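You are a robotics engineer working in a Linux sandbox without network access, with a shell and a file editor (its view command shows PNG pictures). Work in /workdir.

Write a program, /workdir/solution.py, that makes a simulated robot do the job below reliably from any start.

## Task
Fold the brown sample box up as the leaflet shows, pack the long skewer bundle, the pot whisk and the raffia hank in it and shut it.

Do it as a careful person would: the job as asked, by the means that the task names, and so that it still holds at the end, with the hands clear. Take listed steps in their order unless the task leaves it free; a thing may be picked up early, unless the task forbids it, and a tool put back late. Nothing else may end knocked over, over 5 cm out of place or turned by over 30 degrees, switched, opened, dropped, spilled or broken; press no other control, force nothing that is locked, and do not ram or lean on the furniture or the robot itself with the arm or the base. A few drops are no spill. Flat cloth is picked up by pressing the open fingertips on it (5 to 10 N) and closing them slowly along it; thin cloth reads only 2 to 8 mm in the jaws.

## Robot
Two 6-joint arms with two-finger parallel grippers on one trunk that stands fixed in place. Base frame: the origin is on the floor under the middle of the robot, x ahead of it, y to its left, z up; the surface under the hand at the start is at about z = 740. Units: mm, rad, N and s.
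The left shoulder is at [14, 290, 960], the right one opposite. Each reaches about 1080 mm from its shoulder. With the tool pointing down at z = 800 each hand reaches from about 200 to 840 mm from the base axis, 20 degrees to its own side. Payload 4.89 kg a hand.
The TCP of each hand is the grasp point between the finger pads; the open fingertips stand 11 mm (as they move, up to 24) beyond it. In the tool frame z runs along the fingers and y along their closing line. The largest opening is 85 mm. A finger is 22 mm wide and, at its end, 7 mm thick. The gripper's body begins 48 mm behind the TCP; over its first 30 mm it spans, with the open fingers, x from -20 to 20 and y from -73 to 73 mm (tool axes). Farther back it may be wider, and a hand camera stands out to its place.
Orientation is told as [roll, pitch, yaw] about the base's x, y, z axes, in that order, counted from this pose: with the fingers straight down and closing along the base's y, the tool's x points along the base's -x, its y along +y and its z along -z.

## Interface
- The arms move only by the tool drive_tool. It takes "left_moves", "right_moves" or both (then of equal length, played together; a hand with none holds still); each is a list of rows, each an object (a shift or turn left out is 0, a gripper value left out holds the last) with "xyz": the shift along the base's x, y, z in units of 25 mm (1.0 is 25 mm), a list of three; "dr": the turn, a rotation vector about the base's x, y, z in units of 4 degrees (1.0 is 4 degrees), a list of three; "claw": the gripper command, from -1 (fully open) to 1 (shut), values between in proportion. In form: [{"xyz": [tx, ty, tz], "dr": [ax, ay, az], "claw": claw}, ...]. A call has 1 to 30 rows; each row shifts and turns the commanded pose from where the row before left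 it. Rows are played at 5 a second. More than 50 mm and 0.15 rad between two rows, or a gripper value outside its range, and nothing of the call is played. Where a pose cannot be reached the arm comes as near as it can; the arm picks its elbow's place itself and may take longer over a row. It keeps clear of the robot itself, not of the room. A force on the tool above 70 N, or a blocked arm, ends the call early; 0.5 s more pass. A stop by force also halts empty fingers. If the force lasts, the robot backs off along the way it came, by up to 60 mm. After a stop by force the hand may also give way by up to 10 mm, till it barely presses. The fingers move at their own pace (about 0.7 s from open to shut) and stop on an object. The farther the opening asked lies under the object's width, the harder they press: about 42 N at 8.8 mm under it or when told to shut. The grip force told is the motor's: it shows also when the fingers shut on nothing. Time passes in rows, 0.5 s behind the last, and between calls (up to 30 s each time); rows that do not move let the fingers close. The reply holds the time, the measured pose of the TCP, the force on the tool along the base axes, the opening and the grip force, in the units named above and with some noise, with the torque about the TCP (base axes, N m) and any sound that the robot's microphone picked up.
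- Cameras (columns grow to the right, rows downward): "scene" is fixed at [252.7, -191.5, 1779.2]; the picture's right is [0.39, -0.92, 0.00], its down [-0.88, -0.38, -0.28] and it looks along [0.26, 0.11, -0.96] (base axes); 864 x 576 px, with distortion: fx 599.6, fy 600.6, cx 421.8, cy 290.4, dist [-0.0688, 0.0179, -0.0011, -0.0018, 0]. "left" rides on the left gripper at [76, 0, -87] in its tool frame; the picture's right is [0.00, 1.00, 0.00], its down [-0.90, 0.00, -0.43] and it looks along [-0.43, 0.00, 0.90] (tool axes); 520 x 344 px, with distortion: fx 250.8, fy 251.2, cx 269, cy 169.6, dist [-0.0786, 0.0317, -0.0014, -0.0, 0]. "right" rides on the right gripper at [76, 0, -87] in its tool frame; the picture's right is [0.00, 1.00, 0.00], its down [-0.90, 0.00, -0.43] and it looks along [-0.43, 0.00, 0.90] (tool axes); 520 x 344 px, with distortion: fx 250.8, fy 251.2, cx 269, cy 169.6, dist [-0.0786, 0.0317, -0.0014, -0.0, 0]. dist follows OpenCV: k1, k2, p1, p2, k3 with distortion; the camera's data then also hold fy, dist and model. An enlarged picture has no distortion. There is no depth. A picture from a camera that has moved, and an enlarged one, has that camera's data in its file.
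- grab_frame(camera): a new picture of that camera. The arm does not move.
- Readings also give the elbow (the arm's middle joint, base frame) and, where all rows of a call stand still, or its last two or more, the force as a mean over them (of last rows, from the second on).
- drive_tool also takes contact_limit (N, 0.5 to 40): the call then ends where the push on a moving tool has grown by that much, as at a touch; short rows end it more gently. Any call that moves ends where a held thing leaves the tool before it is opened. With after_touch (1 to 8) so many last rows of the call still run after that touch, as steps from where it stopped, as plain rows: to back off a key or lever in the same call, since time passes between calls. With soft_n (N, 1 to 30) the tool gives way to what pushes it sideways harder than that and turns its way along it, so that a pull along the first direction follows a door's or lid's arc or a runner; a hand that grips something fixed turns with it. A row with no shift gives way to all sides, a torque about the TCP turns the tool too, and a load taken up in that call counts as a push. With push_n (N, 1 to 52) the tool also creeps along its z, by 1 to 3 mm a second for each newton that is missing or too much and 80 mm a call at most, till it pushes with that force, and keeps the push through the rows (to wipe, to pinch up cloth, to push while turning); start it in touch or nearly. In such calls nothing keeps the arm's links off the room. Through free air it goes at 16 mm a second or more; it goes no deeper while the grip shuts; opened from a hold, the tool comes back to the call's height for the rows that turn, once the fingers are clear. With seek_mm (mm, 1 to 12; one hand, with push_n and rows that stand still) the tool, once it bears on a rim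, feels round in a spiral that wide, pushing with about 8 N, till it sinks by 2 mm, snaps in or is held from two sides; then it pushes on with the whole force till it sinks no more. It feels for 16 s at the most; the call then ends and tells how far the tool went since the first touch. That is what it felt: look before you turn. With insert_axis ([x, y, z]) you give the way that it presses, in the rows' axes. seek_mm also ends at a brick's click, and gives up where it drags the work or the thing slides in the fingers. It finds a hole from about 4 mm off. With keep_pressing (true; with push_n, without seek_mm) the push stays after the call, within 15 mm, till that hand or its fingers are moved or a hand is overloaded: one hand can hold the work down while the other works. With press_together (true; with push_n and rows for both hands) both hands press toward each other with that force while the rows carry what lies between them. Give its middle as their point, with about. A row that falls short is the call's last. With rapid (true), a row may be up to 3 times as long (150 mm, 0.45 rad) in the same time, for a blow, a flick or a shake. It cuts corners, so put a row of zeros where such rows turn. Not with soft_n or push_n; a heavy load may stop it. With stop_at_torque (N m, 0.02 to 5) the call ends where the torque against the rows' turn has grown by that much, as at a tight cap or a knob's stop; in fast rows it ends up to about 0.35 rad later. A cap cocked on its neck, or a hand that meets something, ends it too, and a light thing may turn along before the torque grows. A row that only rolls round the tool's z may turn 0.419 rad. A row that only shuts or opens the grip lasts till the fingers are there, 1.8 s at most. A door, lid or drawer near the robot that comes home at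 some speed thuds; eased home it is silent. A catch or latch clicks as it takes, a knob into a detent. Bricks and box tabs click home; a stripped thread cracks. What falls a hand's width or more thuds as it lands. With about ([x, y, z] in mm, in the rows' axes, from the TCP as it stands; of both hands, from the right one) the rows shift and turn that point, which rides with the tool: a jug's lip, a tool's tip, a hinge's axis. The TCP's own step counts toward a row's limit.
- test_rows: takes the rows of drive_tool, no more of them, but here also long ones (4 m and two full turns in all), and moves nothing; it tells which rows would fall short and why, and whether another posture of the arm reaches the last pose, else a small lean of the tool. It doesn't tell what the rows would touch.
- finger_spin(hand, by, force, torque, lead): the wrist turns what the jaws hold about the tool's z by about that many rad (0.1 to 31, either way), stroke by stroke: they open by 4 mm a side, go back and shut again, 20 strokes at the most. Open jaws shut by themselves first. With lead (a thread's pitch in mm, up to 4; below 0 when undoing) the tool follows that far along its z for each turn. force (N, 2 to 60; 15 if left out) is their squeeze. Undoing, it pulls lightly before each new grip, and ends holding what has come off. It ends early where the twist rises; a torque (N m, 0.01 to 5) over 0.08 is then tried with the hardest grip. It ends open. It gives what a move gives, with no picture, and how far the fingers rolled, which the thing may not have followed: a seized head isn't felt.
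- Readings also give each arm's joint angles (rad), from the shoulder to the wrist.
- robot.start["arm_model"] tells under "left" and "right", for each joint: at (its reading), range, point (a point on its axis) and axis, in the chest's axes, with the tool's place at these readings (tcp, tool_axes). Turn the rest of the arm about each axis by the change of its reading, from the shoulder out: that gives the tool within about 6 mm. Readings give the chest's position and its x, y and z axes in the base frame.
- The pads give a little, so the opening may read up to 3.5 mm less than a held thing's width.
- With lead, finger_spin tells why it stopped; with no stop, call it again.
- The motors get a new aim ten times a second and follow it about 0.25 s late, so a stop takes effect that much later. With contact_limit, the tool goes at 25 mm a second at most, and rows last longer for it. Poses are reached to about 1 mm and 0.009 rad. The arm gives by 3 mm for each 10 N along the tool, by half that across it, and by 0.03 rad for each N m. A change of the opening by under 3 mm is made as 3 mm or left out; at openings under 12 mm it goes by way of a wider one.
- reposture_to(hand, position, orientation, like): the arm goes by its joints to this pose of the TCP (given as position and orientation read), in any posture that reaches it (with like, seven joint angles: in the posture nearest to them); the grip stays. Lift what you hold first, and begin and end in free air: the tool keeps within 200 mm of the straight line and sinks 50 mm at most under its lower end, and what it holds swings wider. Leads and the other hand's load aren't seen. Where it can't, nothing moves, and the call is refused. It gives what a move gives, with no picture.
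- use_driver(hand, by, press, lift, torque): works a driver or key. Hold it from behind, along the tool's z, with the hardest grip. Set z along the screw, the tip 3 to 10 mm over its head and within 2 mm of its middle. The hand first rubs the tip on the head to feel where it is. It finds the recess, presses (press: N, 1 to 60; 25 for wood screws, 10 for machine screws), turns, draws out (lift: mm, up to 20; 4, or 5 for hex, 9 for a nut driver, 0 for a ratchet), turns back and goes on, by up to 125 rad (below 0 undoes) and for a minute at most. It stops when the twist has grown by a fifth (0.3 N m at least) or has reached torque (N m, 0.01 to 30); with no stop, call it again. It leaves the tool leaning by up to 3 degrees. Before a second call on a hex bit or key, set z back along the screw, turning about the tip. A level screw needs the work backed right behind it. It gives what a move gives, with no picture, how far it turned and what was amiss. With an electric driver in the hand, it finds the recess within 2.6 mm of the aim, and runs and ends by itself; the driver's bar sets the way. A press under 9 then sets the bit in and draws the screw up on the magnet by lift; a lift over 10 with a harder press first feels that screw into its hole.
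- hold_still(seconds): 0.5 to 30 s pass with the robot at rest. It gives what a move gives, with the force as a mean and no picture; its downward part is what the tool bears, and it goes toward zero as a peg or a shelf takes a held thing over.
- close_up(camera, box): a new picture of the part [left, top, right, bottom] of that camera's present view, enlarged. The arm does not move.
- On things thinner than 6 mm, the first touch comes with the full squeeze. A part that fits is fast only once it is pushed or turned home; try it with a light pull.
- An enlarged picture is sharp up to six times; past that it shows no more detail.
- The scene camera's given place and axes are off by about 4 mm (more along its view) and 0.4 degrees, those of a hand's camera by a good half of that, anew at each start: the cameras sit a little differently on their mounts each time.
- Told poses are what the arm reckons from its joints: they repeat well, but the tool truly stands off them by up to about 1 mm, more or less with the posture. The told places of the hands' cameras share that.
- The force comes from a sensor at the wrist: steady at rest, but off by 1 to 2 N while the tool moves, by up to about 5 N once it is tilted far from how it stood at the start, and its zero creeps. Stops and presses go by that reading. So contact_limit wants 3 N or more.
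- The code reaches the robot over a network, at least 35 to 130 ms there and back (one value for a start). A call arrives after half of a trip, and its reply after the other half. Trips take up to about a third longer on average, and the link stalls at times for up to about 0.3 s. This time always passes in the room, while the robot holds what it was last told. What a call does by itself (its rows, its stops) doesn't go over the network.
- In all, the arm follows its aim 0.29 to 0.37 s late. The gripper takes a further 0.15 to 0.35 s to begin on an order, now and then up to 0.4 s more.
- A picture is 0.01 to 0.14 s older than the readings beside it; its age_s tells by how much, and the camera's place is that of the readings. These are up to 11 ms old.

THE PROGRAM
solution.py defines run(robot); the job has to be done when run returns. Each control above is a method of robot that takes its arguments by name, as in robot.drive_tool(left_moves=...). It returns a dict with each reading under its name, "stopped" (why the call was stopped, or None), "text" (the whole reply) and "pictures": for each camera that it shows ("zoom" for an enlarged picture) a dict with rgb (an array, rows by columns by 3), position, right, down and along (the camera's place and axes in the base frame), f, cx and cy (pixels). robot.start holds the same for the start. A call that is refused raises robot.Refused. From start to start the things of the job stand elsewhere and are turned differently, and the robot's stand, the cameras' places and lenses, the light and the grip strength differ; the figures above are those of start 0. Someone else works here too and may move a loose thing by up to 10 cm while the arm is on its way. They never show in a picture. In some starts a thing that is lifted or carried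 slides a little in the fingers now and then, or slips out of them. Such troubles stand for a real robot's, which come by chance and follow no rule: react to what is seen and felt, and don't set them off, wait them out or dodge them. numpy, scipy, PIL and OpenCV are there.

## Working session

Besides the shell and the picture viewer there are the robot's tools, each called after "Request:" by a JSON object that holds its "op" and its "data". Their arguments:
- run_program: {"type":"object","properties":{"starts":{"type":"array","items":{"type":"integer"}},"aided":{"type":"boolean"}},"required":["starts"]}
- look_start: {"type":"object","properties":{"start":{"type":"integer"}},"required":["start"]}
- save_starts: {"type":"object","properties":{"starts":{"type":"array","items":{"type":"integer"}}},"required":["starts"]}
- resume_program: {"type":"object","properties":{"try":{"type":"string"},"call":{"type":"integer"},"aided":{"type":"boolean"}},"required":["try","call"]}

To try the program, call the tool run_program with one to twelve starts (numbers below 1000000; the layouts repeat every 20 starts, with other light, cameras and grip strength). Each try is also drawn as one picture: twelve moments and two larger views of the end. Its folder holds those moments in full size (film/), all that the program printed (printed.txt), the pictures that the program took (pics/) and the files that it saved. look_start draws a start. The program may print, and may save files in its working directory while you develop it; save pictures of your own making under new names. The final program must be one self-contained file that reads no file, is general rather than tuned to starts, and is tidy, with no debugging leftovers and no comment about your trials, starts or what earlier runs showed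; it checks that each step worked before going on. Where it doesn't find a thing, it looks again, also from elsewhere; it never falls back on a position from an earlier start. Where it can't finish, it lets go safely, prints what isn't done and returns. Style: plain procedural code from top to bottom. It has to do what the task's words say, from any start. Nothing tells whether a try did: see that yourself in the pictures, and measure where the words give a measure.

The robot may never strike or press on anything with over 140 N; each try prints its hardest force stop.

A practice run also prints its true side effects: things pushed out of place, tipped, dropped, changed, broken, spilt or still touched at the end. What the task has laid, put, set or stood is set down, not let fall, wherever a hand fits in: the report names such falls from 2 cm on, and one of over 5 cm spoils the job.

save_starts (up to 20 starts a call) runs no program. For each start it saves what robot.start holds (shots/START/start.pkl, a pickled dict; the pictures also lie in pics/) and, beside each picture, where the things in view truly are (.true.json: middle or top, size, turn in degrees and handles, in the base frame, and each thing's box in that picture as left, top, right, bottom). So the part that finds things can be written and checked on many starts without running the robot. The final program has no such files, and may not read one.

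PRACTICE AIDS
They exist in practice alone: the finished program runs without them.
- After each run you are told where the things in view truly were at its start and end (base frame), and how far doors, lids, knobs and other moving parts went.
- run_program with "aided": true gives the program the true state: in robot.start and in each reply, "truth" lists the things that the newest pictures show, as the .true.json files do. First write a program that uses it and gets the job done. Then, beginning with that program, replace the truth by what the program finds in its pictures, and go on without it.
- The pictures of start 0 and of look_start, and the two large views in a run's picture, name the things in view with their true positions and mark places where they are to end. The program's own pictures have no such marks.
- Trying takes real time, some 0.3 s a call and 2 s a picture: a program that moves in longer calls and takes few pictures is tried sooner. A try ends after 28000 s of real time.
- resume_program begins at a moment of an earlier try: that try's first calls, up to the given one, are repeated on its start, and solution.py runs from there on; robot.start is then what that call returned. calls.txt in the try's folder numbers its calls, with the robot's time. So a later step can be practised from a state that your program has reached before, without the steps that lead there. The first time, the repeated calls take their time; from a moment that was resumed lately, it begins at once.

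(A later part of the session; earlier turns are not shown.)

```bash
cd /workdir && cat src/a_core.py
```

```text
"""Fold the brown sample box, pack the three goods in it and shut it.

Lengths are in mm and angles in degrees. The box's own axes start on the table under the
middle of its base: u runs along its length, v toward the lid and z up.
A hand's pose is (place of the TCP, tool axes, opening).
"""
import math

import cv2
import numpy as np
from scipy.optimize import least_squares
from scipy.spatial.transform import Rotation

UP = np.array([0., 0., 1.])
TOOL_DOWN = np.diag([-1., 1., -1.])
SIDE = {'left': 1, 'right': -1}
OTHER = {'left': 'right', 'right': 'left'}
TABLE = 740.0
CARD = 3.0

# The flat blank. Each panel has its parent, a point on its crease, the way away from that
# crease, and its outline.
BASE = [(-111.5, -69), (111.5, -69), (111.5, 69), (-111.5, 69)]
PANELS = {
    'front wall': ('base', (0, -69), (0, -1), [(-113, -69), (113, -69), (113, -107.2), (-113, -107.2)]),
    'wall top': ('front wall', (0, -107.2), (0, -1), [(-109, -107.2), (109, -107.2), (109, -113.7), (-109, -113.7)]),
    'inner wall': ('wall top', (0, -113.7), (0, -1), [(-109, -113.7), (109, -113.7), (106, -150.5), (-106, -150.5)]),
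    'back wall': ('base', (0, 69), (0, 1), [(-113, 69), (113, 69), (113, 107.1), (-113, 107.1)]),
    'lid': ('back wall', (0, 107.1), (0, 1), [(-107, 107.1), (107, 107.1), (107, 235), (-107, 235)]),
    'flap': ('lid', (0, 235), (0, 1), [(-102, 235), (102, 235), (91, 265), (-91, 265)]),
}
END = {1: 'far', -1: 'near'}
for sign, end in END.items():
    for name, parent, crease, away, outline in (
            ('side', 'base', (111.5, 0), (1, 0), [(111.5, -66), (149.8, -66), (149.8, 66), (111.5, 66)]),
            ('front ear', end + ' side', (0, -65.8), (0, -1),
             [(114.3, -65.8), (147.8, -65.8), (147.8, -114.5), (114.3, -114.5)]),
            ('back ear', end + ' side', (0, 65.8), (0, 1),
             [(114.3, 65.8), (147.8, 65.8), (147.8, 91), (137.8, 111), (114.3, 111)]),
            ('wing', 'lid', (107, 0), (1, 0),
             [(107, 113), (113, 114), (120, 119.5), (127, 128.5), (137, 146), (137, 217), (107, 229)])):
        mirror = np.array([sign, 1])
        PANELS[f'{end} {name}'] = (parent, crease * mirror, away * mirror, outline * mirror)
PIECES = [('base', BASE)] + [(name, panel[3]) for name, panel in PANELS.items()] + [
    ('inner wall', [(44 * sign, -150.5), (79 * sign, -150.5), (78 * sign, -153.3), (45 * sign, -153.3)])
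    for sign in END]
SLABS = [(name, np.array([(u, v, z) for z in (0, CARD) for u, v in outline], float)) for name, outline in PIECES]

state = {}  # the robot, its last reply, the hands' commanded poses and what has been measured
box = {}    # the box's x, y and yaw, and how far each panel is folded


class Trouble(Exception):
    """A step could not be done."""


# ---------------------------------------------------------------- geometry

def unit(vector):
    return np.asarray(vector, float) / np.linalg.norm(vector)


def sin(angle):
    return math.sin(math.radians(angle))


def cos(angle):
    return math.cos(math.radians(angle))


def wrap(angle):
    return (angle + 180) % 360 - 180


def heading(vector):
    return math.degrees(math.atan2(vector[1], vector[0]))


def rot(axis, angle):
    return cv2.Rodrigues(unit(axis) * math.radians(angle))[0]


def along(u, v, z=0., pose=box):
    """A direction in the box's axes, in the base frame."""
    return rot(UP, pose['yaw']) @ np.array([u, v, z], float)


def at(u, v, z, pose=box):
    """A point in the box's axes, in the base frame."""
    return np.array([pose['x'], pose['y'], TABLE]) + along(u, v, z, pose)


def panel_frames(pose):
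    """The turn and shift that take each panel from the flat blank to where it is now."""
    frames = {'base': (rot(UP, pose['yaw']), at(0, 0, 0, pose))}
    for name, (parent, crease, away, _) in PANELS.items():
        turn, shift = frames[parent]
        fold = rot((away[1], -away[0], 0), pose[name])
        crease = np.array([*crease, CARD / 2])
        frames[name] = (turn @ fold, shift + turn @ (crease - fold @ crease))
    return frames


def upright(camera_heading):
    """Tool axes with the fingers down and the camera on that side of them."""
    return rot(UP, camera_heading - 180) @ TOOL_DOWN


def orient(camera, lean=(0, 0), pose=box):
    """Tool axes from the camera's side and the lean of the tool's top, both in the box's axes."""
    axes = upright(heading(along(*camera, pose=pose)))
    lean = along(*lean, pose=pose)
    return rot(np.cross(UP, lean), np.linalg.norm(lean)) @ axes if lean.any() else axes


def finger_reach(opening):
    """How far the fingertips stand beyond the TCP."""
    return math.sqrt(57.5 ** 2 - (opening / 2 - 5.5) ** 2) - 33


def tip(point, axes, opening=0., x=0., y=0.):
    """The pose that puts the fingertips' middle, or the spot x, y from it in tool axes, at the point."""
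    return point - axes @ np.array([x, y, finger_reach(opening)]), axes, opening


# ---------------------------------------------------------------- moving

def reading(hand, name):
    return np.array(state['reply'][f'{hand}_{name}'])


def measured(hand):
    axes = Rotation.from_euler('xyz', reading(hand, 'orientation')).as_matrix() @ TOOL_DOWN
    return reading(hand, 'position') + UP * state['rise'][hand], axes, state[hand][2]


def fingertips(hand):
    place, axes, opening = measured(hand)
    return place + axes[:, 2] * finger_reach(opening)


def pace(paths, step, turn):
    """Cut the hands' paths, which have equally many poses, into rows that each hand plays in time."""
    now = {hand: state[hand] for hand in paths}
    rows = []
    for goals in zip(*paths.values()):
        legs = {hand: (goal[0] - now[hand][0], Rotation.from_matrix(goal[1] @ now[hand][1].T).as_rotvec(),
                       goal[2] - now[hand][2]) for hand, goal in zip(paths, goals)}
        count = max(1, *(math.ceil(max(np.linalg.norm(shift) / step, np.linalg.norm(spin) / math.radians(turn)) - 1e-6)
                         for shift, spin, _ in legs.values()))
        for _ in range(count):
            row = {}
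            for hand, (shift, spin, widen) in legs.items():
                place, axes, opening = now[hand]
                now[hand] = (place + shift / count, cv2.Rodrigues(spin / count)[0] @ axes, opening + widen / count)
                row[hand] = ({'xyz': (shift / count / 25).tolist(), 'dr': (np.degrees(spin) / count / 4).tolist(),
                              'claw': float(np.clip(1 - now[hand][2] / 42.5, -1, 1))}, now[hand])
            rows.append(row)
    return rows


def drive(paths, step=45., turn=8.3, **options):
    """Play a list of poses for each hand named. Returns whether a touch ended it early."""
    rows = pace(paths, step, turn)
    for first in range(0, len(rows), 30):
        batch = rows[first:first + 30]
        moves = {hand + '_moves': [row[hand][0] for row in batch] for hand in paths}
        reply = state['reply'] = state['robot'].drive_tool(**moves, **options)
        state['clicks'] += sum(line.count('click') for line in reply['text'].splitlines() if line.startswith('heard'))
        state.update({hand: batch[-1][hand][1] for hand in paths})
        if not reply['stopped']:
            continue
        state.update({hand: measured(hand) for hand in SIDE})
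        if 'left the tool' in reply['stopped']:
            done = first + int(reply['stopped'].split('row ')[1].split()[0]) - 1
            rest = {hand: [row[hand][1] for row in rows[done:]] for hand in paths}
            return drive(rest, step * 1.01, turn * 1.01, **options)
        if 'contact_limit' in options:
            return True
        raise Trouble(reply['stopped'])
    return False


def move(hand, *poses, **options):
    return drive({hand: poses}, **options)


def shifted(hand, shift, opening=None):
    place, axes, now = state[hand]
    return place + shift, axes, now if opening is None else opening


def wrist_heading(hand, axes):
    """The side that the camera is on, counted through the middle of the wrist's range."""
    middle = 185 - 30 * SIDE[hand]
    tilt = np.cross(axes[:, 2], -UP)
    if tilt.any():
        axes = rot(tilt, math.degrees(math.atan2(np.linalg.norm(tilt), -axes[2, 2]))) @ axes
    return middle + wrap(heading(axes[:, 0]) - middle)


def way_over(hand, goal, height):
    """The poses that take a hand up, across with its fingertips at least that high, and down to the goal."""
    place, axes, opening = state[hand]
    level = TABLE + height + finger_reach(0)
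    start = place + UP * max(0, level - place[2])
    finish = goal[0] + UP * max(0, level - goal[0][2])
    first, last = wrist_heading(hand, axes), wrist_heading(hand, goal[1])
    half = upright((first + last) / 2) if abs(first - last) > 120 else \
        cv2.Rodrigues(cv2.Rodrigues(goal[1] @ axes.T)[0] / 2)[0] @ axes
    return [(start, axes, opening), ((start + finish) / 2, half, goal[2]), (finish, *goal[1:]), goal]


def arrived(hand, goal):
    place, axes, _ = measured(hand)
    return np.linalg.norm(place - goal[0]) < 2.5 and np.linalg.norm(axes - goal[1]) < 0.04


def travel(goals, height=90):
    """Take each hand named over the work to a goal in free air."""
    for _ in range(2):
        drive({hand: way_over(hand, goal, height) for hand, goal in goals.items()})
        if all(arrived(hand, goal) for hand, goal in goals.items()):
            return
        state.update({hand: measured(hand) for hand in goals})
    raise Trouble('a hand cannot get to where it is needed')


def own_side(hand):
    """The camera's side, in the box's axes, that keeps it away from the other hand."""
    return 0, SIDE[hand]


def aside(hand):
    return tip(at(-30, 50 + 300 * SIDE[hand], 260), orient(own_side(hand)))


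def resting(point, axes):
    """The pose of a shut, leaning hand whose fingertips' lowest corner is level with the point."""
    return tip(point + UP * (10.5 * abs(axes[2, 0]) + 6 * abs(axes[2, 1])), axes)


def keep_pressing(hand, force):
    state['reply'] = state['robot'].drive_tool(**{hand + '_moves': [{}] * 8}, push_n=force, insert_axis=[0, 0, -1],
                                               keep_pressing=True)
    state[hand] = measured(hand)
    if reading(hand, 'contact_force')[2] < force / 2:
        raise Trouble('the box cannot be held down')


def hold_down(hand, u, v, force):
    """Pin the card to the table there, leaning away from the other hand."""
    axes = orient(own_side(hand), (0, 28 * SIDE[hand]))
    travel({hand: resting(at(u, v, CARD + 8), axes), OTHER[hand]: aside(OTHER[hand])})
    move(hand, resting(at(u, v, CARD), axes), step=3)
    keep_pressing(hand, force)


def let_go(hand):
    move(hand, shifted(hand, UP * 24), step=6)
    state[hand] = measured(hand)
```

```bash
cd /workdir && cat src/b_see.py
```

```text
# ---------------------------------------------------------------- seeing the box

def snap(camera):
    """A picture without distortion, with its warmth: card is above 0 and the blue table below."""
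    picture = state['robot'].grab_frame(camera=camera)['pictures'][camera]
    lens = np.array([[picture['f'], 0, picture['cx']], [0, picture.get('fy', picture['f']), picture['cy']], [0, 0, 1]])
    rgb = cv2.undistort(picture['rgb'].astype(np.float32), lens, np.array(picture.get('dist', np.zeros(5))))
    red, _, blue = cv2.split(cv2.GaussianBlur(rgb, (0, 0), 0.7))
    warmth = (red - blue) / (red + blue + 20)
    return {'camera': camera, 'rgb': rgb, 'lens': lens, 'position': np.array(picture['position']),
            'axes': np.column_stack([picture['right'], picture['down'], picture['along']]),
            'warmth': warmth, 'excess': red - blue, 'card': (warmth > 0.11) * 1. - (warmth < -0.07)}


def project(view, points, mount=None):
    """Where points appear in a view. The mount is how the camera sits off its told place: shift and turn."""
    mount = state['mount'][view['camera']] if mount is None else mount
    seen = ((points - view['position']) @ view['axes'] - mount[:3]) @ cv2.Rodrigues(np.radians(mount[3:]))[0]
    seen = seen @ view['lens'].T
    return seen[..., :2] / np.maximum(seen[..., 2:], 1)


def sample(image, pixels):
    pixels = pixels.astype(np.float32)
    return cv2.remap(image.astype(np.float32), pixels[..., 0], pixels[..., 1], cv2.INTER_LINEAR)


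def from_above(view, image, xs, ys, height=0.):
    """An image of a view laid on a level grid, with rows along x and columns along y."""
    x, y = np.meshgrid(xs, ys, indexing='ij')
    return sample(image, project(view, np.dstack([x, y, np.full(x.shape, TABLE + height)])))


def placed_slabs(pose):
    frames = panel_frames(pose)
    return [slab @ frames[name][0].T + frames[name][1] for name, slab in SLABS]


def paint(shapes, size):
    """A mask of the convex hulls of the shapes."""
    mask = np.zeros(size, np.uint8)
    for shape in shapes:
        cv2.fillConvexPoly(mask, cv2.convexHull(np.rint(np.clip(shape, -5000, 5000) * 16).astype(np.int32)), 1, shift=4)
    return mask


def agreement(views, pose):
    """How much card, less how much table, the views show where the box would be in that pose."""
    slabs = placed_slabs(pose)
    return sum(view['card'][paint([project(view, slab) for slab in slabs], view['card'].shape) > 0].sum()
               for view in views)


def outline_points(view, pose):
    """Points on the box's outline in a view: their panels, places on the flat blank, pixels and outward normals."""
    shapes = [project(view, slab) for slab in placed_slabs(pose)]
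    found = []
    for (name, slab), shape in zip(SLABS, shapes):
        hull = cv2.convexHull(shape.astype(np.float32), returnPoints=False).ravel()
        for a, b in zip(hull, np.roll(hull, -1)):
            edge = shape[b] - shape[a]
            count = min(int(np.linalg.norm(edge) / 4), 80)
            found += [(name, slab[a] + (slab[b] - slab[a]) * (i + 0.5) / count, unit((edge[1], -edge[0])))
                      for i in range(count)]
    names, points, normals = (np.array(column) for column in zip(*found))
    pixels = project(view, carry_points(names, points, pose))
    free = 1 - paint(shapes, view['card'].shape)
    keep = sample(free, pixels[:, None] + normals[:, None] * np.array([2., 3.5, 5])[:, None]).min(1) > 0.9
    return names[keep], points[keep], pixels[keep], normals[keep]


def carry_points(names, points, pose):
    placed = np.empty_like(points)
    for name, (turn, shift) in panel_frames(pose).items():
        placed[names == name] = points[names == name] @ turn.T + shift
    return placed


def find_edges(view, pose, span):
    """Match the outline to the nearest change from card to table within span pixels of it."""
    names, points, pixels, normals = outline_points(view, pose)
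    if not len(names):
        return names, points, pixels, normals
    steps = np.arange(-span - 3, span + 3.1, 0.5)
    lines = pixels[:, None] + normals[:, None] * steps[:, None]
    warmth, excess = sample(view['warmth'], lines), sample(view['excess'], lines)
    inner, outer = warmth[:, :-12], warmth[:, 12:]
    drop = (excess[:, 4:-8] - excess[:, 8:-4]) * ((inner > 0.08) & (outer < -0.04))
    best = (drop * (1 - np.abs(steps[6:-6]) / (2 * span))).argmax(1)
    rows = np.arange(len(best))
    window = excess[rows[:, None], best[:, None] + np.arange(13)]
    share = (window - window[:, -1:]) / np.maximum(window[:, :1] - window[:, -1:], 1)
    offset = steps[best] + 0.5 * (np.clip(share, -0.2, 1.2).sum(1) - 0.5)
    keep = drop[rows, best] > 8
    return names[keep], points[keep], (pixels + normals * offset[:, None])[keep], normals[keep]


def misses(view, edges, pose, mount=None):
    names, points, pixels, normals = edges
    return ((project(view, carry_points(names, points, pose), mount) - pixels) * normals).sum(1)


def fit(views, pose, spans=(12, 6, 3), panels=(), camera=None):
    """Fit the box's place, those panels' angles and that camera's mount to the outline in the views.

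    Returns the pose and the share of its outline in view that matches.
    """
    keys = ['x', 'y', 'yaw', *panels]
    expected = np.array([pose[key] for key in keys] + [0.] * (6 if camera else 0))
    doubt = np.array([100, 100, 30] + [10] * len(panels) + ([4, 4, 4, 0.3, 0.3, 0.3] if camera else []))
    values = expected
    for span in spans:
        matches = [find_edges(view, pose, span) for view in views]

        def residuals(values):
            trial = dict(pose, **dict(zip(keys, values)))
            gaps = np.concatenate([misses(view, edges, trial, values[-6:] if camera else None)
                                   for view, edges in zip(views, matches)])
            softened = np.sign(gaps) * np.sqrt(np.log1p((gaps * 5 / span) ** 2))
            return np.concatenate([softened / 3, (values - expected) / doubt])

        values = least_squares(residuals, values, x_scale=doubt, ftol=1e-4).x
        pose = dict(pose, **dict(zip(keys, values)))
        if camera:
            state['mount'][camera] = values[-6:]
    right = wrong = 0
    for view in views:
        _, _, pixels, normals = outline_points(view, pose)
        inner, outer = sample(view['card'], pixels[:, None] + normals[:, None] * np.array([[-2.], [2.]])).T
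        right += ((inner > 0.5) & (outer < -0.5)).sum()
        wrong += ((inner < -0.5) | (outer > 0.5)).sum()
    return pose, right / max(80, right + wrong)


def search(views):
    """Where the box, folded as it is, lies on the table: the best match of its shape seen from above."""
    cell, half = 4, 72
    xs, ys = np.arange(-100, 1100, cell), np.arange(-650, 850, cell)
    card = np.clip(sum(from_above(view, view['card'], xs, ys, CARD) for view in views), -1, 1)
    best = (-np.inf, None)
    for yaw in range(-180, 180, 3):
        slabs = placed_slabs(dict(box, x=0, y=0, yaw=yaw))
        inside = paint([slab[:, 1::-1] / cell + half for slab in slabs], (2 * half + 1, 2 * half + 1))
        ring = cv2.dilate(inside, np.ones((9, 9), np.uint8)) - inside
        shape = (inside / inside.sum() - ring / ring.sum()).astype(np.float32)
        _, score, _, (column, row) = cv2.minMaxLoc(cv2.matchTemplate(card, shape, cv2.TM_CCORR))
        if score > best[0]:
            best = (score, dict(box, x=xs[row + half], y=ys[column + half], yaw=yaw))
    return best[1]


def camera_at(place, camera_heading, opening=85.):
    """The upright pose that puts a hand's camera there."""
    axes = upright(camera_heading)
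    return place - axes @ np.array([76, 0, -87]), axes, opening


def locate(views, guesses=({},)):
    """Bring the box up to date from the views, trying each guess at its angles. Returns whether it was found."""
    def settle(pose):
        for spans in ((12, 6), (6, 3, 3)):
            pose = max((dict(pose, **guess) for guess in guesses), key=lambda trial: agreement(views, trial))
            pose, share = fit(views, pose, spans, list(guesses[0]))
        return share, pose

    share, pose = settle(box)
    if share < 0.9:
        share, pose = max((share, pose), settle(search(views)), key=lambda result: result[0])
    if share > 0.7:
        box.update(pose)
    return share > 0.7


def look(hand, v=0, guesses=({},), back=110):
    """Look at the part of the box around v from that hand's side, and from elsewhere if that shows too little."""
    for u, height in ((0, 380), (-70, 460), (40, 520)):
        travel({hand: camera_at(at(u, v + back * SIDE[hand], height), heading(along(*own_side(hand))))})
        if locate([snap(hand)], guesses):
            return
    raise Trouble('the box cannot be made out')
```

```bash
cd /workdir && cat src/c_stage.py src/f_run.py
```

```text
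# ---------------------------------------------------------------- laying the blank square

PIVOT = (0, 56)  # the blank turns in the least room about this point
CELL = 4
MAP_X, MAP_Y = np.arange(100, 1000, CELL), np.arange(-600, 760, CELL)
# A shut fingertip's place in a corner of the blank's outline, and the way out of that corner.
FRONT_CORNER, BACK_NOTCH = np.array([(121.5, -122), (9, -9)]), np.array([(136.8, 118.5), (17, 9)])
CAGES = [(FRONT_CORNER, BACK_NOTCH * (-1, 1)), (FRONT_CORNER * (-1, 1), BACK_NOTCH), (BACK_NOTCH, BACK_NOTCH * (-1, 1))]


def high_pose(hand):
    return camera_at(np.array([470, 100 + 340 * SIDE[hand], TABLE + 560]), 90 * SIDE[hand])


def survey():
    """Find the blank, and from its look on three sides of each hand work out how that hand's camera sits."""
    for _ in range(3):
        travel({hand: high_pose(hand) for hand in SIDE})
        views = {hand: [snap(hand)] for hand in SIDE}
        for hand, side in SIDE.items():
            for x, y, camera_heading in ((330, 100 + 60 * side, 180), (450, 100 - 110 * side, -90 * side)):
                travel({hand: camera_at(np.array([x, y, TABLE + 400]), camera_heading)})
                views[hand].append(snap(hand))
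            travel({hand: high_pose(hand)})
        rough = search(views['left'] + views['right'])
        fits = [fit(views[hand], rough, (12, 8, 5, 3, 3), camera=hand) for hand in SIDE]
        if min(share for _, share in fits) > 0.6:
            box.update(fits[0][0])
            return map_room(views['left'] + views['right'])
    raise Trouble('the flat box cannot be found')


def map_room(views):
    """For each place on the table, how far it is to the nearest thing other than the blank."""
    blue = sum(from_above(view, view['warmth'] < -0.04, MAP_X, MAP_Y) for view in views) > 0.5
    blank = paint([(slab[:, 1::-1] - (MAP_Y[0], MAP_X[0])) / CELL for slab in placed_slabs(box)], blue.shape)
    free = cv2.morphologyEx(blue | cv2.dilate(blank, np.ones((3, 3))), cv2.MORPH_CLOSE, np.ones((3, 3)))
    front_edge = np.median(blue[:, np.abs(MAP_Y - 200) < 300].argmax(0))
    free[:int(front_edge) + 6] = 1
    free[MAP_X < 175] = 0
    return cv2.distanceTransform(free, cv2.DIST_L2, 5) * CELL


def room_at(room, point):
    return room[np.abs(MAP_X - point[0]).argmin(), np.abs(MAP_Y - point[1]).argmin()]


def feel_table(hand):
    """Touch the blank, and from then on count that hand's heights from the table as felt."""
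    axes = upright(180)
    travel({hand: tip(at(0, 0, 25), axes)})
    if not move(hand, tip(at(0, 0, -20), axes), step=2, contact_limit=4):
        raise Trouble('the table cannot be felt')
    state['rise'][hand] += TABLE + CARD - fingertips(hand)[2]
    state[hand] = measured(hand)
    travel({hand: high_pose(hand)})


def about_pivot(x, y, yaw):
    """The box's pose with its pivot at x, y."""
    offset = rot(UP, yaw) @ np.array([*PIVOT, 0])
    return dict(box, x=x - offset[0], y=y - offset[1], yaw=yaw)


def choose_cage(room):
    """The two corners that the hands can best get at, with their cameras' sides, and how far they can turn."""
    options = []
    for cage in CAGES:
        corners = dict(zip(SIDE, sorted(cage, key=lambda corner: -at(*corner[0], 0)[1])))
        line = heading(at(*corners['left'][0], 0) - at(*corners['right'][0], 0)) - 90
        turn = np.clip(wrap(-box['yaw']), -55 - line, 55 - line)
        clearance = min(room_at(room, at(*corner.sum(0), 0)) for corner in cage)
        if abs(line) < 66 and clearance > 20:
            sides = {hand: 1 if abs(wrap(box['yaw'] + turn / 2 - 185 + 30 * SIDE[hand])) < 90 else -1 for hand in SIDE}
            options.append((abs(wrap(box['yaw'] + turn)) + 0.2 * abs(line) - min(clearance, 60), corners, sides, turn))
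    if not options:
        raise Trouble('there is no room for the fingers beside the flat box')
    return min(options, key=lambda option: option[0])[1:]


def slide_blank(room, target):
    """Slide the blank to the target between two shut fingertips, and turn it as far toward square as they can."""
    corners, sides, turn = choose_cage(room)

    def cage(out, z, pose=box):
        return {hand: tip(at(*(corner[0] + out * corner[1]), z, pose), orient((sides[hand], 0), pose=pose))
                for hand, corner in corners.items()}

    def play(cages, **options):
        return drive({hand: [poses[hand] for poses in cages] for hand in SIDE}, **options)

    before = dict(box)
    travel(cage(1, 200))
    if not locate([snap(hand) for hand in SIDE]) or np.linalg.norm(at(0, 0, 0) - at(0, 0, 0, before)) > 10:
        return
    play([cage(1, 12)], step=30)
    play([cage(1, -0.3)], step=3)
    pose = box
    if max(fingertips(hand)[2] for hand in SIDE) < TABLE + 1.6:
        stroke = [about_pivot(*target, box['yaw'] + angle) for angle in np.linspace(0, turn, int(abs(turn) / 6) + 2)]
        if not play([cage(0, -0.3)] + [cage(0, -0.3, pose) for pose in stroke], step=5, turn=3, contact_limit=12):
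            pose = stroke[-1]
            play([cage(0.5, 0, pose)], step=5)
    drive({hand: [shifted(hand, UP * 15), shifted(hand, UP * 200)] for hand in SIDE})
    box.update(pose)


def lay_square():
    """Bring the blank to open table, with its length straight ahead and its lid to the left."""
    room = survey()
    for hand in SIDE:
        feel_table(hand)
    x, y = np.meshgrid(MAP_X, MAP_Y, indexing='ij')
    merit = np.minimum(room, 255) - 0.1 * np.hypot(x - 520, y - 206) - 1000 * ((x > 520) | (np.abs(y - 230) > 70))
    target = x.flat[merit.argmax()], y.flat[merit.argmax()]
    for _ in range(8):
        if abs(wrap(box['yaw'])) < 3 and np.linalg.norm(at(*PIVOT, 0)[:2] - target) < 10:
            return
        slide_blank(room, target)
        travel({hand: high_pose(hand) for hand in SIDE})
        if not locate([snap(hand) for hand in SIDE]):
            room = survey()
    raise Trouble('the flat box cannot be laid square')


def begin(robot):
    state.update(robot=robot, reply=robot.start, clicks=0, rise=dict.fromkeys(SIDE, 0.),
                 mount={hand: np.zeros(6) for hand in SIDE})
    box.update(dict.fromkeys(PANELS, 0.), x=0., y=0., yaw=0.)
    for hand in SIDE:
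        state[hand] = (None, None, min(85., float(reading(hand, 'opening'))))
        state[hand] = measured(hand)
```

```bash
cd /workdir && cat src/d_fold.py; cat dev/d_all.py; cat dev/hook.py
```

```text
# ---------------------------------------------------------------- folding

def pad_poses(crease, away, camera):
    """Poses for the pad of the open hand's outer finger, by its way inward from a crease and its height."""
    axes = orient(camera, 5 * np.array(away))
    outer = np.sign(axes[:, 1] @ along(*away))

    def pad(inward, z, opening=70.):
        return tip(at(*(crease - inward * np.array(away)), z), axes, opening, y=outer * opening / 2)
    return pad


def prise(hand, pad, length, angle):
    """Push on the edge of a flat panel and take it up in an arc, so that it stays off the table."""
    def edge(a, push):
        return pad(push - length * cos(a), length * sin(a) - 1.5)

    travel({hand: pad(-length - 7, 8)})
    unloaded = reading(hand, 'contact_force')
    move(hand, edge(0, -6), edge(0, 11), step=3)
    felt = (unloaded - reading(hand, 'contact_force')) @ unit(pad(1, 0)[0] - pad(0, 0)[0])
    push = 11 + np.clip((20 - felt) / 1.8, -4, 4)
    move(hand, *[edge(a, push) for a in np.linspace(0, angle, 6)], step=3)
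    move(hand, edge(angle - 8, 2), edge(angle / 2, -5), pad(-length - 7, 6), step=6)


def fold_over(hand, pad, length, radius, top, press, dwell):
    """Get the pad under a raised panel, fold it over to the top angle and keep it there for dwell rows."""
    def edge(a, push, below):
        return pad(push - length * cos(a), max(1, length * sin(a) - 1.5 - below))

    def face(a, push=0):
        return pad(-radius * cos(a) - (1.5 - push) * sin(a), 1.5 + radius * sin(a) - (1.5 - push) * cos(a), 30.)

    move(hand, edge(0, -3, 0), edge(0, 8, 0), *[edge(a, 8, 4.5) for a in np.linspace(12, 45, 5)],
         edge(60, 6, 6), edge(75, 6, 6), step=4)
    arc = np.linspace(90, top, int((top - 90) / 15) + 2)
    move(hand, face(80, 3), *[face(a, np.interp(a, (top - 30, top), (3, press))) for a in arc],
         *[face(top, press)] * dwell, step=5)
    move(hand, *[face(a) for a in arc[::-1]], face(55, -3), pad(-length * cos(55) - 6, length + 15, 30.), step=12)


def fold_up(name, crease, length, radius, least, passes, guesses):
    """Fold a panel with the left hand until it stays up by the least angle. Card springs back, so each pass
    (top angle, press, dwell) goes well beyond it."""
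    away = PANELS[name][2]
    passes = list(passes)
    look('left', crease[1], guesses)
    for _ in range(4):
        pad = pad_poses(crease, away, (0, 1) if away[0] else (-1, 0))
        if box[name] < 12:
            prise('left', pad, length, 45)
        else:
            travel({'left': pad(-length - 7, 6)})
        if box[name] > least - 15 and len(passes) > 1:
            passes.pop(0)
        fold_over('left', pad, length, radius, *passes[0])
        look('left', crease[1], guesses)
        if box[name] >= least:
            return
    raise Trouble(f'the {name} does not stay up')


def fold_sides():
    for sign, end in END.items():
        hold_down('right', -45 * sign, -8, 36)
        guesses = [{f'{end} side': a, f'{end} front ear': ears, f'{end} back ear': ears}
                   for a in range(0, 110, 5) for ears in (0, -20, -40) if a > 60 or not ears]
        fold_up(f'{end} side', (111.5 * sign, 0), 38.3, 30, 84, [(162, 12, 12), (162, 12, 3)], guesses)
        let_go('right')


def fold_ear(hand, sign, which):
    """Sweep an ear round with the inner finger, and pinch it to its wall so that it stays turned in."""
    name = f'{END[sign]} {which} ear'
    facing = PANELS[name][2][1]
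    for _ in range(3):
        axes = orient(own_side(hand))
        inner = np.sign(axes[:, 1] @ along(-sign, 0))

        def pad(inward, behind, opening, z=13):
            return tip(at(sign * (111.5 - inward), facing * (65.8 - behind), z), axes, opening, y=inner * opening / 2)

        travel({hand: pad(-42, 4, 16)})
        move(hand, pad(-34, -16, 20), pad(-20, -30, 34), pad(-6, -33, 46), pad(10, -30, 50), pad(22, -20, 40),
             pad(26, -8, 33), pad(26, 0, 31), step=7)
        move(hand, pad(25, 10, 27), pad(20, 22, 22), pad(12, 26, 14), pad(5.5, 26, 7), step=3)
        pinched = reading(hand, 'finger_force') > 8
        move(hand, pad(14, 26, 16), pad(22, 20, 24), pad(26, 8, 28), pad(26, -8, 31), pad(26, -18, 34), step=5)
        move(hand, pad(26, -18, 34, 55), step=10)
        look(hand, 60 * facing, [{name: a} for a in (90, 30, 0, -20, -40)])
        if pinched and box[name] > 45:
            box[name] = 90.
            return
    raise Trouble(f'the {name} does not stay in')


def fold_ears(hand, which):
    look(hand)
    for sign in END:
        fold_ear(hand, sign, which)


def roll_front():
    """Lift the front wall upright and bend its top in, after which both stay half folded."""
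    pad = pad_poses((0, -69), (0, -1), (-1, 0))

    def ramp(v, z, lean, opening=70.):
        return tip(at(0, v, z), orient((-1, 0), (0, -lean)), opening, y=-opening / 2)

    def arc(a, lean, opening=70.):
        return ramp(-69 - 68 * cos(a), 1.5 + 68 * sin(a), lean, opening)

    def over(a, radius=31):
        return pad(1.5 + radius * sin(a) - 1.5 * cos(a), 39.7 + radius * cos(a) + 1.5 * sin(a), 30.)

    travel({'right': ramp(-164, 14, 44)})
    move('right', ramp(-162, 6, 44), ramp(-145, 6, 44), arc(10, 44), arc(25, 44), step=5)
    move('right', arc(40, 40), arc(55, 32, 60), arc(70, 24, 50), arc(85, 14, 40), arc(100, 5, 30), step=7)
    move('right', *[over(a) for a in (40, 65, 90, 105)], *[over(120)] * 22, step=4)
    move('right', over(90), over(60, 33), over(30, 40), pad(-25, 95, 30.), step=10)


def tuck_front():
    """With one finger on the front wall, swing the inner wall down with the other till its tabs find the slots."""
    def span(outer, inner):
        gap = np.subtract(inner, outer)
        opening = np.linalg.norm(gap)
        return tip(at(-61, *outer), orient((-1, 0), (0, -heading(gap))), opening, y=-opening / 2)

    def squeeze(v, z, lean, opening, asked):
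        return *tip(at(-61, v, z), orient((-1, 0), (0, lean)), opening, y=opening / 2)[:2], asked

    travel({'right': span((-140, 60), (-110, 89))})
    move('right', span((-135, 34), (-105, 65)), step=20)
    move('right', span((-100, 35), (-68, 67)), span((-71, 32), (-38.5, 62.5)), span((-70.5, 31), (-33.5, 53)),
         span((-70, 28), (-30.5, 38.2)), span((-70, 23), (-32, 26)), span((-70, 16), (-37, 16)),
         span((-70, 10), (-45, 10)), step=3, turn=5)
    for stage in ((-44, 6, 0, 28, 28), (-46, 5, 8, 27, 27), (-55, 5, 12, 22, 0), (-61, 6, 12, 16, 0),
                  (-62, 7, 6, 12, 0), (-62, 7, 0, 10, 0)):
        move('right', *[squeeze(*stage)] * 2, step=3)
    move('right', shifted('right', 0, 30.), step=3)
    move('right', shifted('right', UP * 50), step=10)


def press_front(u):
    """Press the front wall's top down, which drives the tabs home."""
    axes = orient((-1, 0))
    travel({'right': tip(at(u, -64, 50), axes)})
    move('right', *[tip(at(u, -64, 27.5), axes)] * 3, step=2)
    move('right', tip(at(u, -64, 60), axes), step=8)


def fold_front():
    shapes = [(90, 90, 90)] + [(wall, top, inner) for wall in (0, 15, 30, 42, 52, 62, 72) for top in (0, 20, 40, 55, 75)
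                               for inner in (0, 30, 65) if top > 20 or not inner]
    guesses = [dict(zip(('front wall', 'wall top', 'inner wall'), shape)) for shape in shapes]
    places = [-20, 50, -60]
    state['clicks'] = 0
    for _ in range(12):
        wall, top = box['front wall'], box['wall top']
        if wall + top < 10:
            prise('right', pad_poses((0, -107.2), (0, -1), (-1, 0)), 43.3, 55)
        elif wall < 35 or top < 35:
            roll_front()
        elif wall < 80:
            tuck_front()
        elif places:
            press_front(places.pop(0))
        look('right', -40, guesses, back=220 if wall + top < 10 else 70)
        if box['front wall'] >= 80 and len(places) < 3 and state['clicks'] >= 2:
            box.update(guesses[0])
            return
    raise Trouble('the front wall is not locked')


def fold_lid_edges():
    """Turn up the wings and the flap while the lid still lies on the table, where it can be held."""
    for sign, end in END.items():
        hold_down('right', -62 * sign, 155, 30)
        fold_up(f'{end} wing', (107 * sign, 181), 30, 24, 86, [(158, 3, 15), (160, 5, 10)],
                [{f'{end} wing': a} for a in range(0, 110, 5)])
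        let_go('right')
    hold_down('right', 0, 128, 36)
    fold_up('flap', (0, 235), 30, 24, 72, [(136, 1.5, 15), (140, 1.5, 15), (145, 1.5, 15)],
            [{'flap': a} for a in range(0, 110, 5)])
    let_go('right')


def lid_point(wall, lid, radius):
    """The v and z of a point that far out on the lid, with the back wall and the lid at those angles."""
    return (69 + 38.2 * cos(wall) + radius * cos(wall + lid), 1.5 + 38.2 * sin(wall) + radius * sin(wall + lid))


def behind_lid(wall, lid, radius, lean, push=0.):
    """The pose that lays the left hand's shut fingertips against the lid's outer face."""
    axes = orient((0, 1), (0, lean))
    outward = along(0, sin(wall + lid), -cos(wall + lid))
    return tip(at(0, *lid_point(wall, lid, radius)) + outward * (1.5 - push), axes,
               x=-10.5 * np.clip(8 * outward @ axes[:, 0], -1, 1))


def lift_by_flap():
    """Lift the lid by its flap, after which the back wall keeps it far enough up for a finger to get under it."""
    def grip(wall, beyond, opening):
        v, z = lid_point(wall, 0, 128)
        slope = wall + box['flap']
        return tip(at(0, v + beyond * cos(slope), z + beyond * sin(slope)), orient((-1, 0), (0, 90 - slope)), opening)

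    travel({'left': grip(0, 45, 30.)})
    move('left', grip(0, 12, 30.), *[grip(0, 12, 0.)] * 6, step=8)
    if reading('left', 'opening') > 1.5:
        move('left', *[grip(a, 12, 0.) for a in (10, 20, 30, 40, 50, 55, 55, 55, 40, 28)], step=15)
        move('left', grip(28, 12, 30.), grip(28, 14, 30.), grip(28, 50, 30.), step=8)
    else:
        move('left', grip(0, 12, 30.), grip(0, 45, 30.), step=8)


def push_back_wall_up():
    """Come under the lid from behind and push it and the back wall upright."""
    now = min(box['back wall'], 60)
    travel({'left': behind_lid(now - 8, 0, 165, 45)}, 190)
    move('left', behind_lid(now - 8, 0, 113, 45), behind_lid(now + 5, 0, 113, 45),
         behind_lid(max(45, now + 12), 0, 110, 45), behind_lid(max(60, now + 15), 0, 95, 45),
         behind_lid(76, 0, 78, 40), behind_lid(90, 0, 62, 35, 1), step=10)


def raise_back():
    hold_down('right', 0, -18, 25)
    guesses = [{'back wall': a, 'lid': 0} for a in range(0, 70, 4)]
    look('left', 150, guesses)
    for _ in range(5):
        if box['back wall'] < 11:
            lift_by_flap()
        else:
            push_back_wall_up()
            move('left', behind_lid(76, 0, 78, 40), behind_lid(60, 0, 95, 45), behind_lid(45, 0, 113, 45),
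                 behind_lid(28, 0, 113, 45), behind_lid(28, 0, 165, 45), step=12)
        look('left', 150, guesses)
        if box['back wall'] > 30:
            let_go('right')
            return
    raise Trouble('the back wall does not come up')


def fold_box():
    fold_sides()
    hold_down('left', 0, 54, 36)
    fold_ears('right', 'front')
    fold_front()
    let_go('left')
    hold_down('right', 0, -18, 20)
    fold_ears('left', 'back')
    let_go('right')
    fold_lid_edges()
    raise_back()
def _cp(name):
    f = globals()[name]
    def wrapped(*a, **k):
        r = f(*a, **k); checkpoint(name + ''.join('_' + str(x) for x in a[1:])); return r
    globals()[name] = wrapped
for _n in ('lay_square', 'fold_sides', 'fold_ears', 'fold_front', 'fold_lid_edges', 'raise_back'): _cp(_n)
def run(robot):
    begin(Spy(robot))
    try: lay_square(); log('rise', state['rise']); fold_box()
    except Trouble as e: print('TROUBLE', e); log('TROUBLE', e)
# development only: truth log, clearance check, checkpoints
import pickle, sys, time, os
np.set_printoptions(suppress=True, precision=1, linewidth=200)
_ns = {'np': np, 'math': math, 'rot': rot, 'reach': finger_reach, 'HANDS': ('left', 'right')}
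exec(open('/workdir/dev/clear.py').read(), _ns)
TR = {}; DEV = {'n': 0, 'log': open('log.txt', 'w'), 'tags': [], 'pics': 0}
SHORT = {'left side': 'near side', 'right side': 'far side', 'left front ear': 'near front ear', 'right front ear': 'far front ear', 'left back ear': 'near back ear', 'right back ear': 'far back ear', 'front wall': 'front wall', 'wall top': 'wall top', 'inner wall': 'inner wall', 'back wall': 'back wall', 'lid': 'lid', 'left lid wing': 'near wing', 'right lid wing': 'far wing', 'lid flap': 'flap'}
def ab(n): return ''.join(w[0] for w in n.split()).upper() if ' ' in n else n[:3].upper()
def log(*a): print(*a, file=DEV['log'], flush=True)
def true_pose():
    b = TR.get('brown sample box')
    if not b: return None
    a = math.radians(b['yaw']); A = [(0, 0)]; P = [b['centre'][:2]]
    for n, q in {'front wall': (0, -69), 'back wall': (0, 69), 'left side': (-111.5, 0), 'right side': (111.5, 0)}.items():
        if n in TR and TR[n]['t'] == b['t']: A.append(q); P.append(TR[n]['pivot'][:2])
    A = np.array(A, float); P = np.array(P, float)
    if len(A) > 2:
        a0 = A - A.mean(0); p0 = P - P.mean(0); a += math.radians(wrap(math.degrees(math.atan2((a0[:, 0] * p0[:, 1] - a0[:, 1] * p0[:, 0]).sum(), (a0 * p0).sum()) - a))) / 2
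    o = P.mean(0) - rot(UP, math.degrees(a))[:2, :2] @ A.mean(0)
    return o[0], o[1], math.degrees(a), b['tilt'], b['t']
def true_text():
    t = true_pose()
    if not t: return ''
    return f"|d {t[0]-box['x']:.1f},{t[1]-box['y']:.1f},{wrap(t[2]-box['yaw']):.1f}{' tilt%d' % t[3] if t[3] else ''}{'' if t[4] == DEV['n'] else '?'} " + ' '.join(
        f"{ab(k)}={TR[n]['now']:.0f}" for n, k in SHORT.items() if n in TR and TR[n]['t'] == DEV['n'] and abs(TR[n]['now']) > 1.5 and abs(TR[n]['now'] - DEV.get('shown', {}).get(n, 0)) > 1.5 and DEV.setdefault('shown', {}).__setitem__(n, TR[n]['now']) is None)
def where():
    f = sys._getframe(2); out = []
    while f and len(out) < 1:
        if f.f_code.co_name not in ('drive', 'move', 'call', 'play', '_drive', '<lambda>', '<listcomp>', '<dictcomp>', 'wrapped', 'travel', 'snap'): out.append(f"{f.f_code.co_name}:{f.f_lineno}")
        f = f.f_back
    return '<'.join(out)
class Spy:
    def __init__(s, robot): s.r = robot; s.start = robot.start; s.Refused = robot.Refused; s.keep(robot.start)
    def keep(s, r):
        for t in r.get('truth') or []: TR[t['name'].replace('brown sample box ', '')] = dict(t, t=DEV['n'])
    def __getattr__(s, name):
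        def call(**kw):
            r = getattr(s.r, name)(**kw); DEV['n'] += 1; s.keep(r)
            if name in ('drive_tool', 'hold_still'):
                state['reply'] = r; txt = f"[{DEV['n']}] {where()} "; B = rot(UP, box['yaw']); f = lambda v, n=1: ','.join(f'{x:.{n}f}' for x in v)
                for h in SIDE:
                    if h + '_moves' in kw or name == 'hold_still':
                        w = float(reading(h, 'opening')); p, R, _ = measured(h)
                        txt += f"{h[0].upper()}({f(B.T @ (p + R[:, 2] * finger_reach(min(w, 85)) - at(0, 0, 0)))}) F({f(B.T @ reading(h, 'contact_force'), 0)}) w{w:.1f}{'/%.0fN' % reading(h, 'finger_force') if reading(h, 'finger_force') > 4 else ''} "
                txt += true_text()
                for l in r['text'].split('\n'):
                    if not l.startswith(('t:', 'left_', 'right_', 'chest', 'left joints', 'right joints', 'stops so far')): txt += ' // ' + l[:90]
                log(txt)
            elif name == 'test_rows': log(f"[{DEV['n']}] test", r['text'][:300])
            return r
        return call
_pace = pace
def pace(paths, step, turn):
    rows = _pace(paths, step, turn); g = (1e9, ''); fl = (1e9, '')
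    for row in rows[::2] + rows[-1:]:
        st = {h: row[h][1] if h in row else measured(h) for h in SIDE}
        g = min(g, _ns['gap'](st['left'], st['right']))
        for h in row: fl = min(fl, _ns['floor_gap'](st[h]))
    if g[0] < 12: log(f'  hands gap {g[0]:.0f} {g[1]}')
    if fl[0] < 0: log(f'  floor gap {fl[0]:.0f} {fl[1]}')
    return rows
_snap = snap
def snap(camera):
    v = _snap(camera); DEV['pics'] += 1
    with open('views.pkl', 'ab') as f: pickle.dump({'n': DEV['n'], 'camera': camera, 'where': where(), 'box': dict(box), 'true': true_pose(), 'TR': {k: t for k, t in TR.items() if t['t'] == DEV['n']}, 'mount': dict(state['mount'])}, f)
    return v
_fit = fit
def fit(views, pose, *a, **k):
    p, share = _fit(views, pose, *a, **k); DEV['share'] = share
    if k.get('camera'):
        t = true_pose(); log('  calib', k['camera'], np.round(state['mount'][k['camera']] * [1, 1, 1, 10, 10, 10], 1), f'share {share:.2f}', t and f"err {p['x']-t[0]:.1f},{p['y']-t[1]:.1f},{wrap(p['yaw']-t[2]):.1f}")
    return p, share
_locate = locate
def locate(views, guesses=({},)):
    ok = _locate(views, guesses); inv = {v: k for k, v in SHORT.items()}; t = true_pose()
    log(f"  [{DEV['n']}] LOCATE {ok} {DEV['share']:.2f} at {box['x']:.1f},{box['y']:.1f},{box['yaw']:.1f}", t and f"err {box['x']-t[0]:.1f},{box['y']-t[1]:.1f},{wrap(box['yaw']-t[2]):.1f}", ' '.join(f"{ab(n)}={box[n]:.0f}({TR[inv[n]]['now']:.0f})" if inv.get(n) in TR else f"{ab(n)}={box[n]:.0f}" for n in guesses[0]))
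    return ok
def checkpoint(tag):
    pickle.dump(({k: v for k, v in state.items() if k not in ('robot', 'reply')}, dict(box), DEV['n']), open(f'cp_{tag}.pkl', 'wb')); log(f"== checkpoint {tag} call {DEV['n']} t={state['reply']['t']}")
def restore(run_name, tag):
    st, b, n = pickle.load(open(f'/workdir/runs/{run_name}/cp_{tag}.pkl', 'rb')); state.update(st); box.update(b); DEV['n'] = n
```

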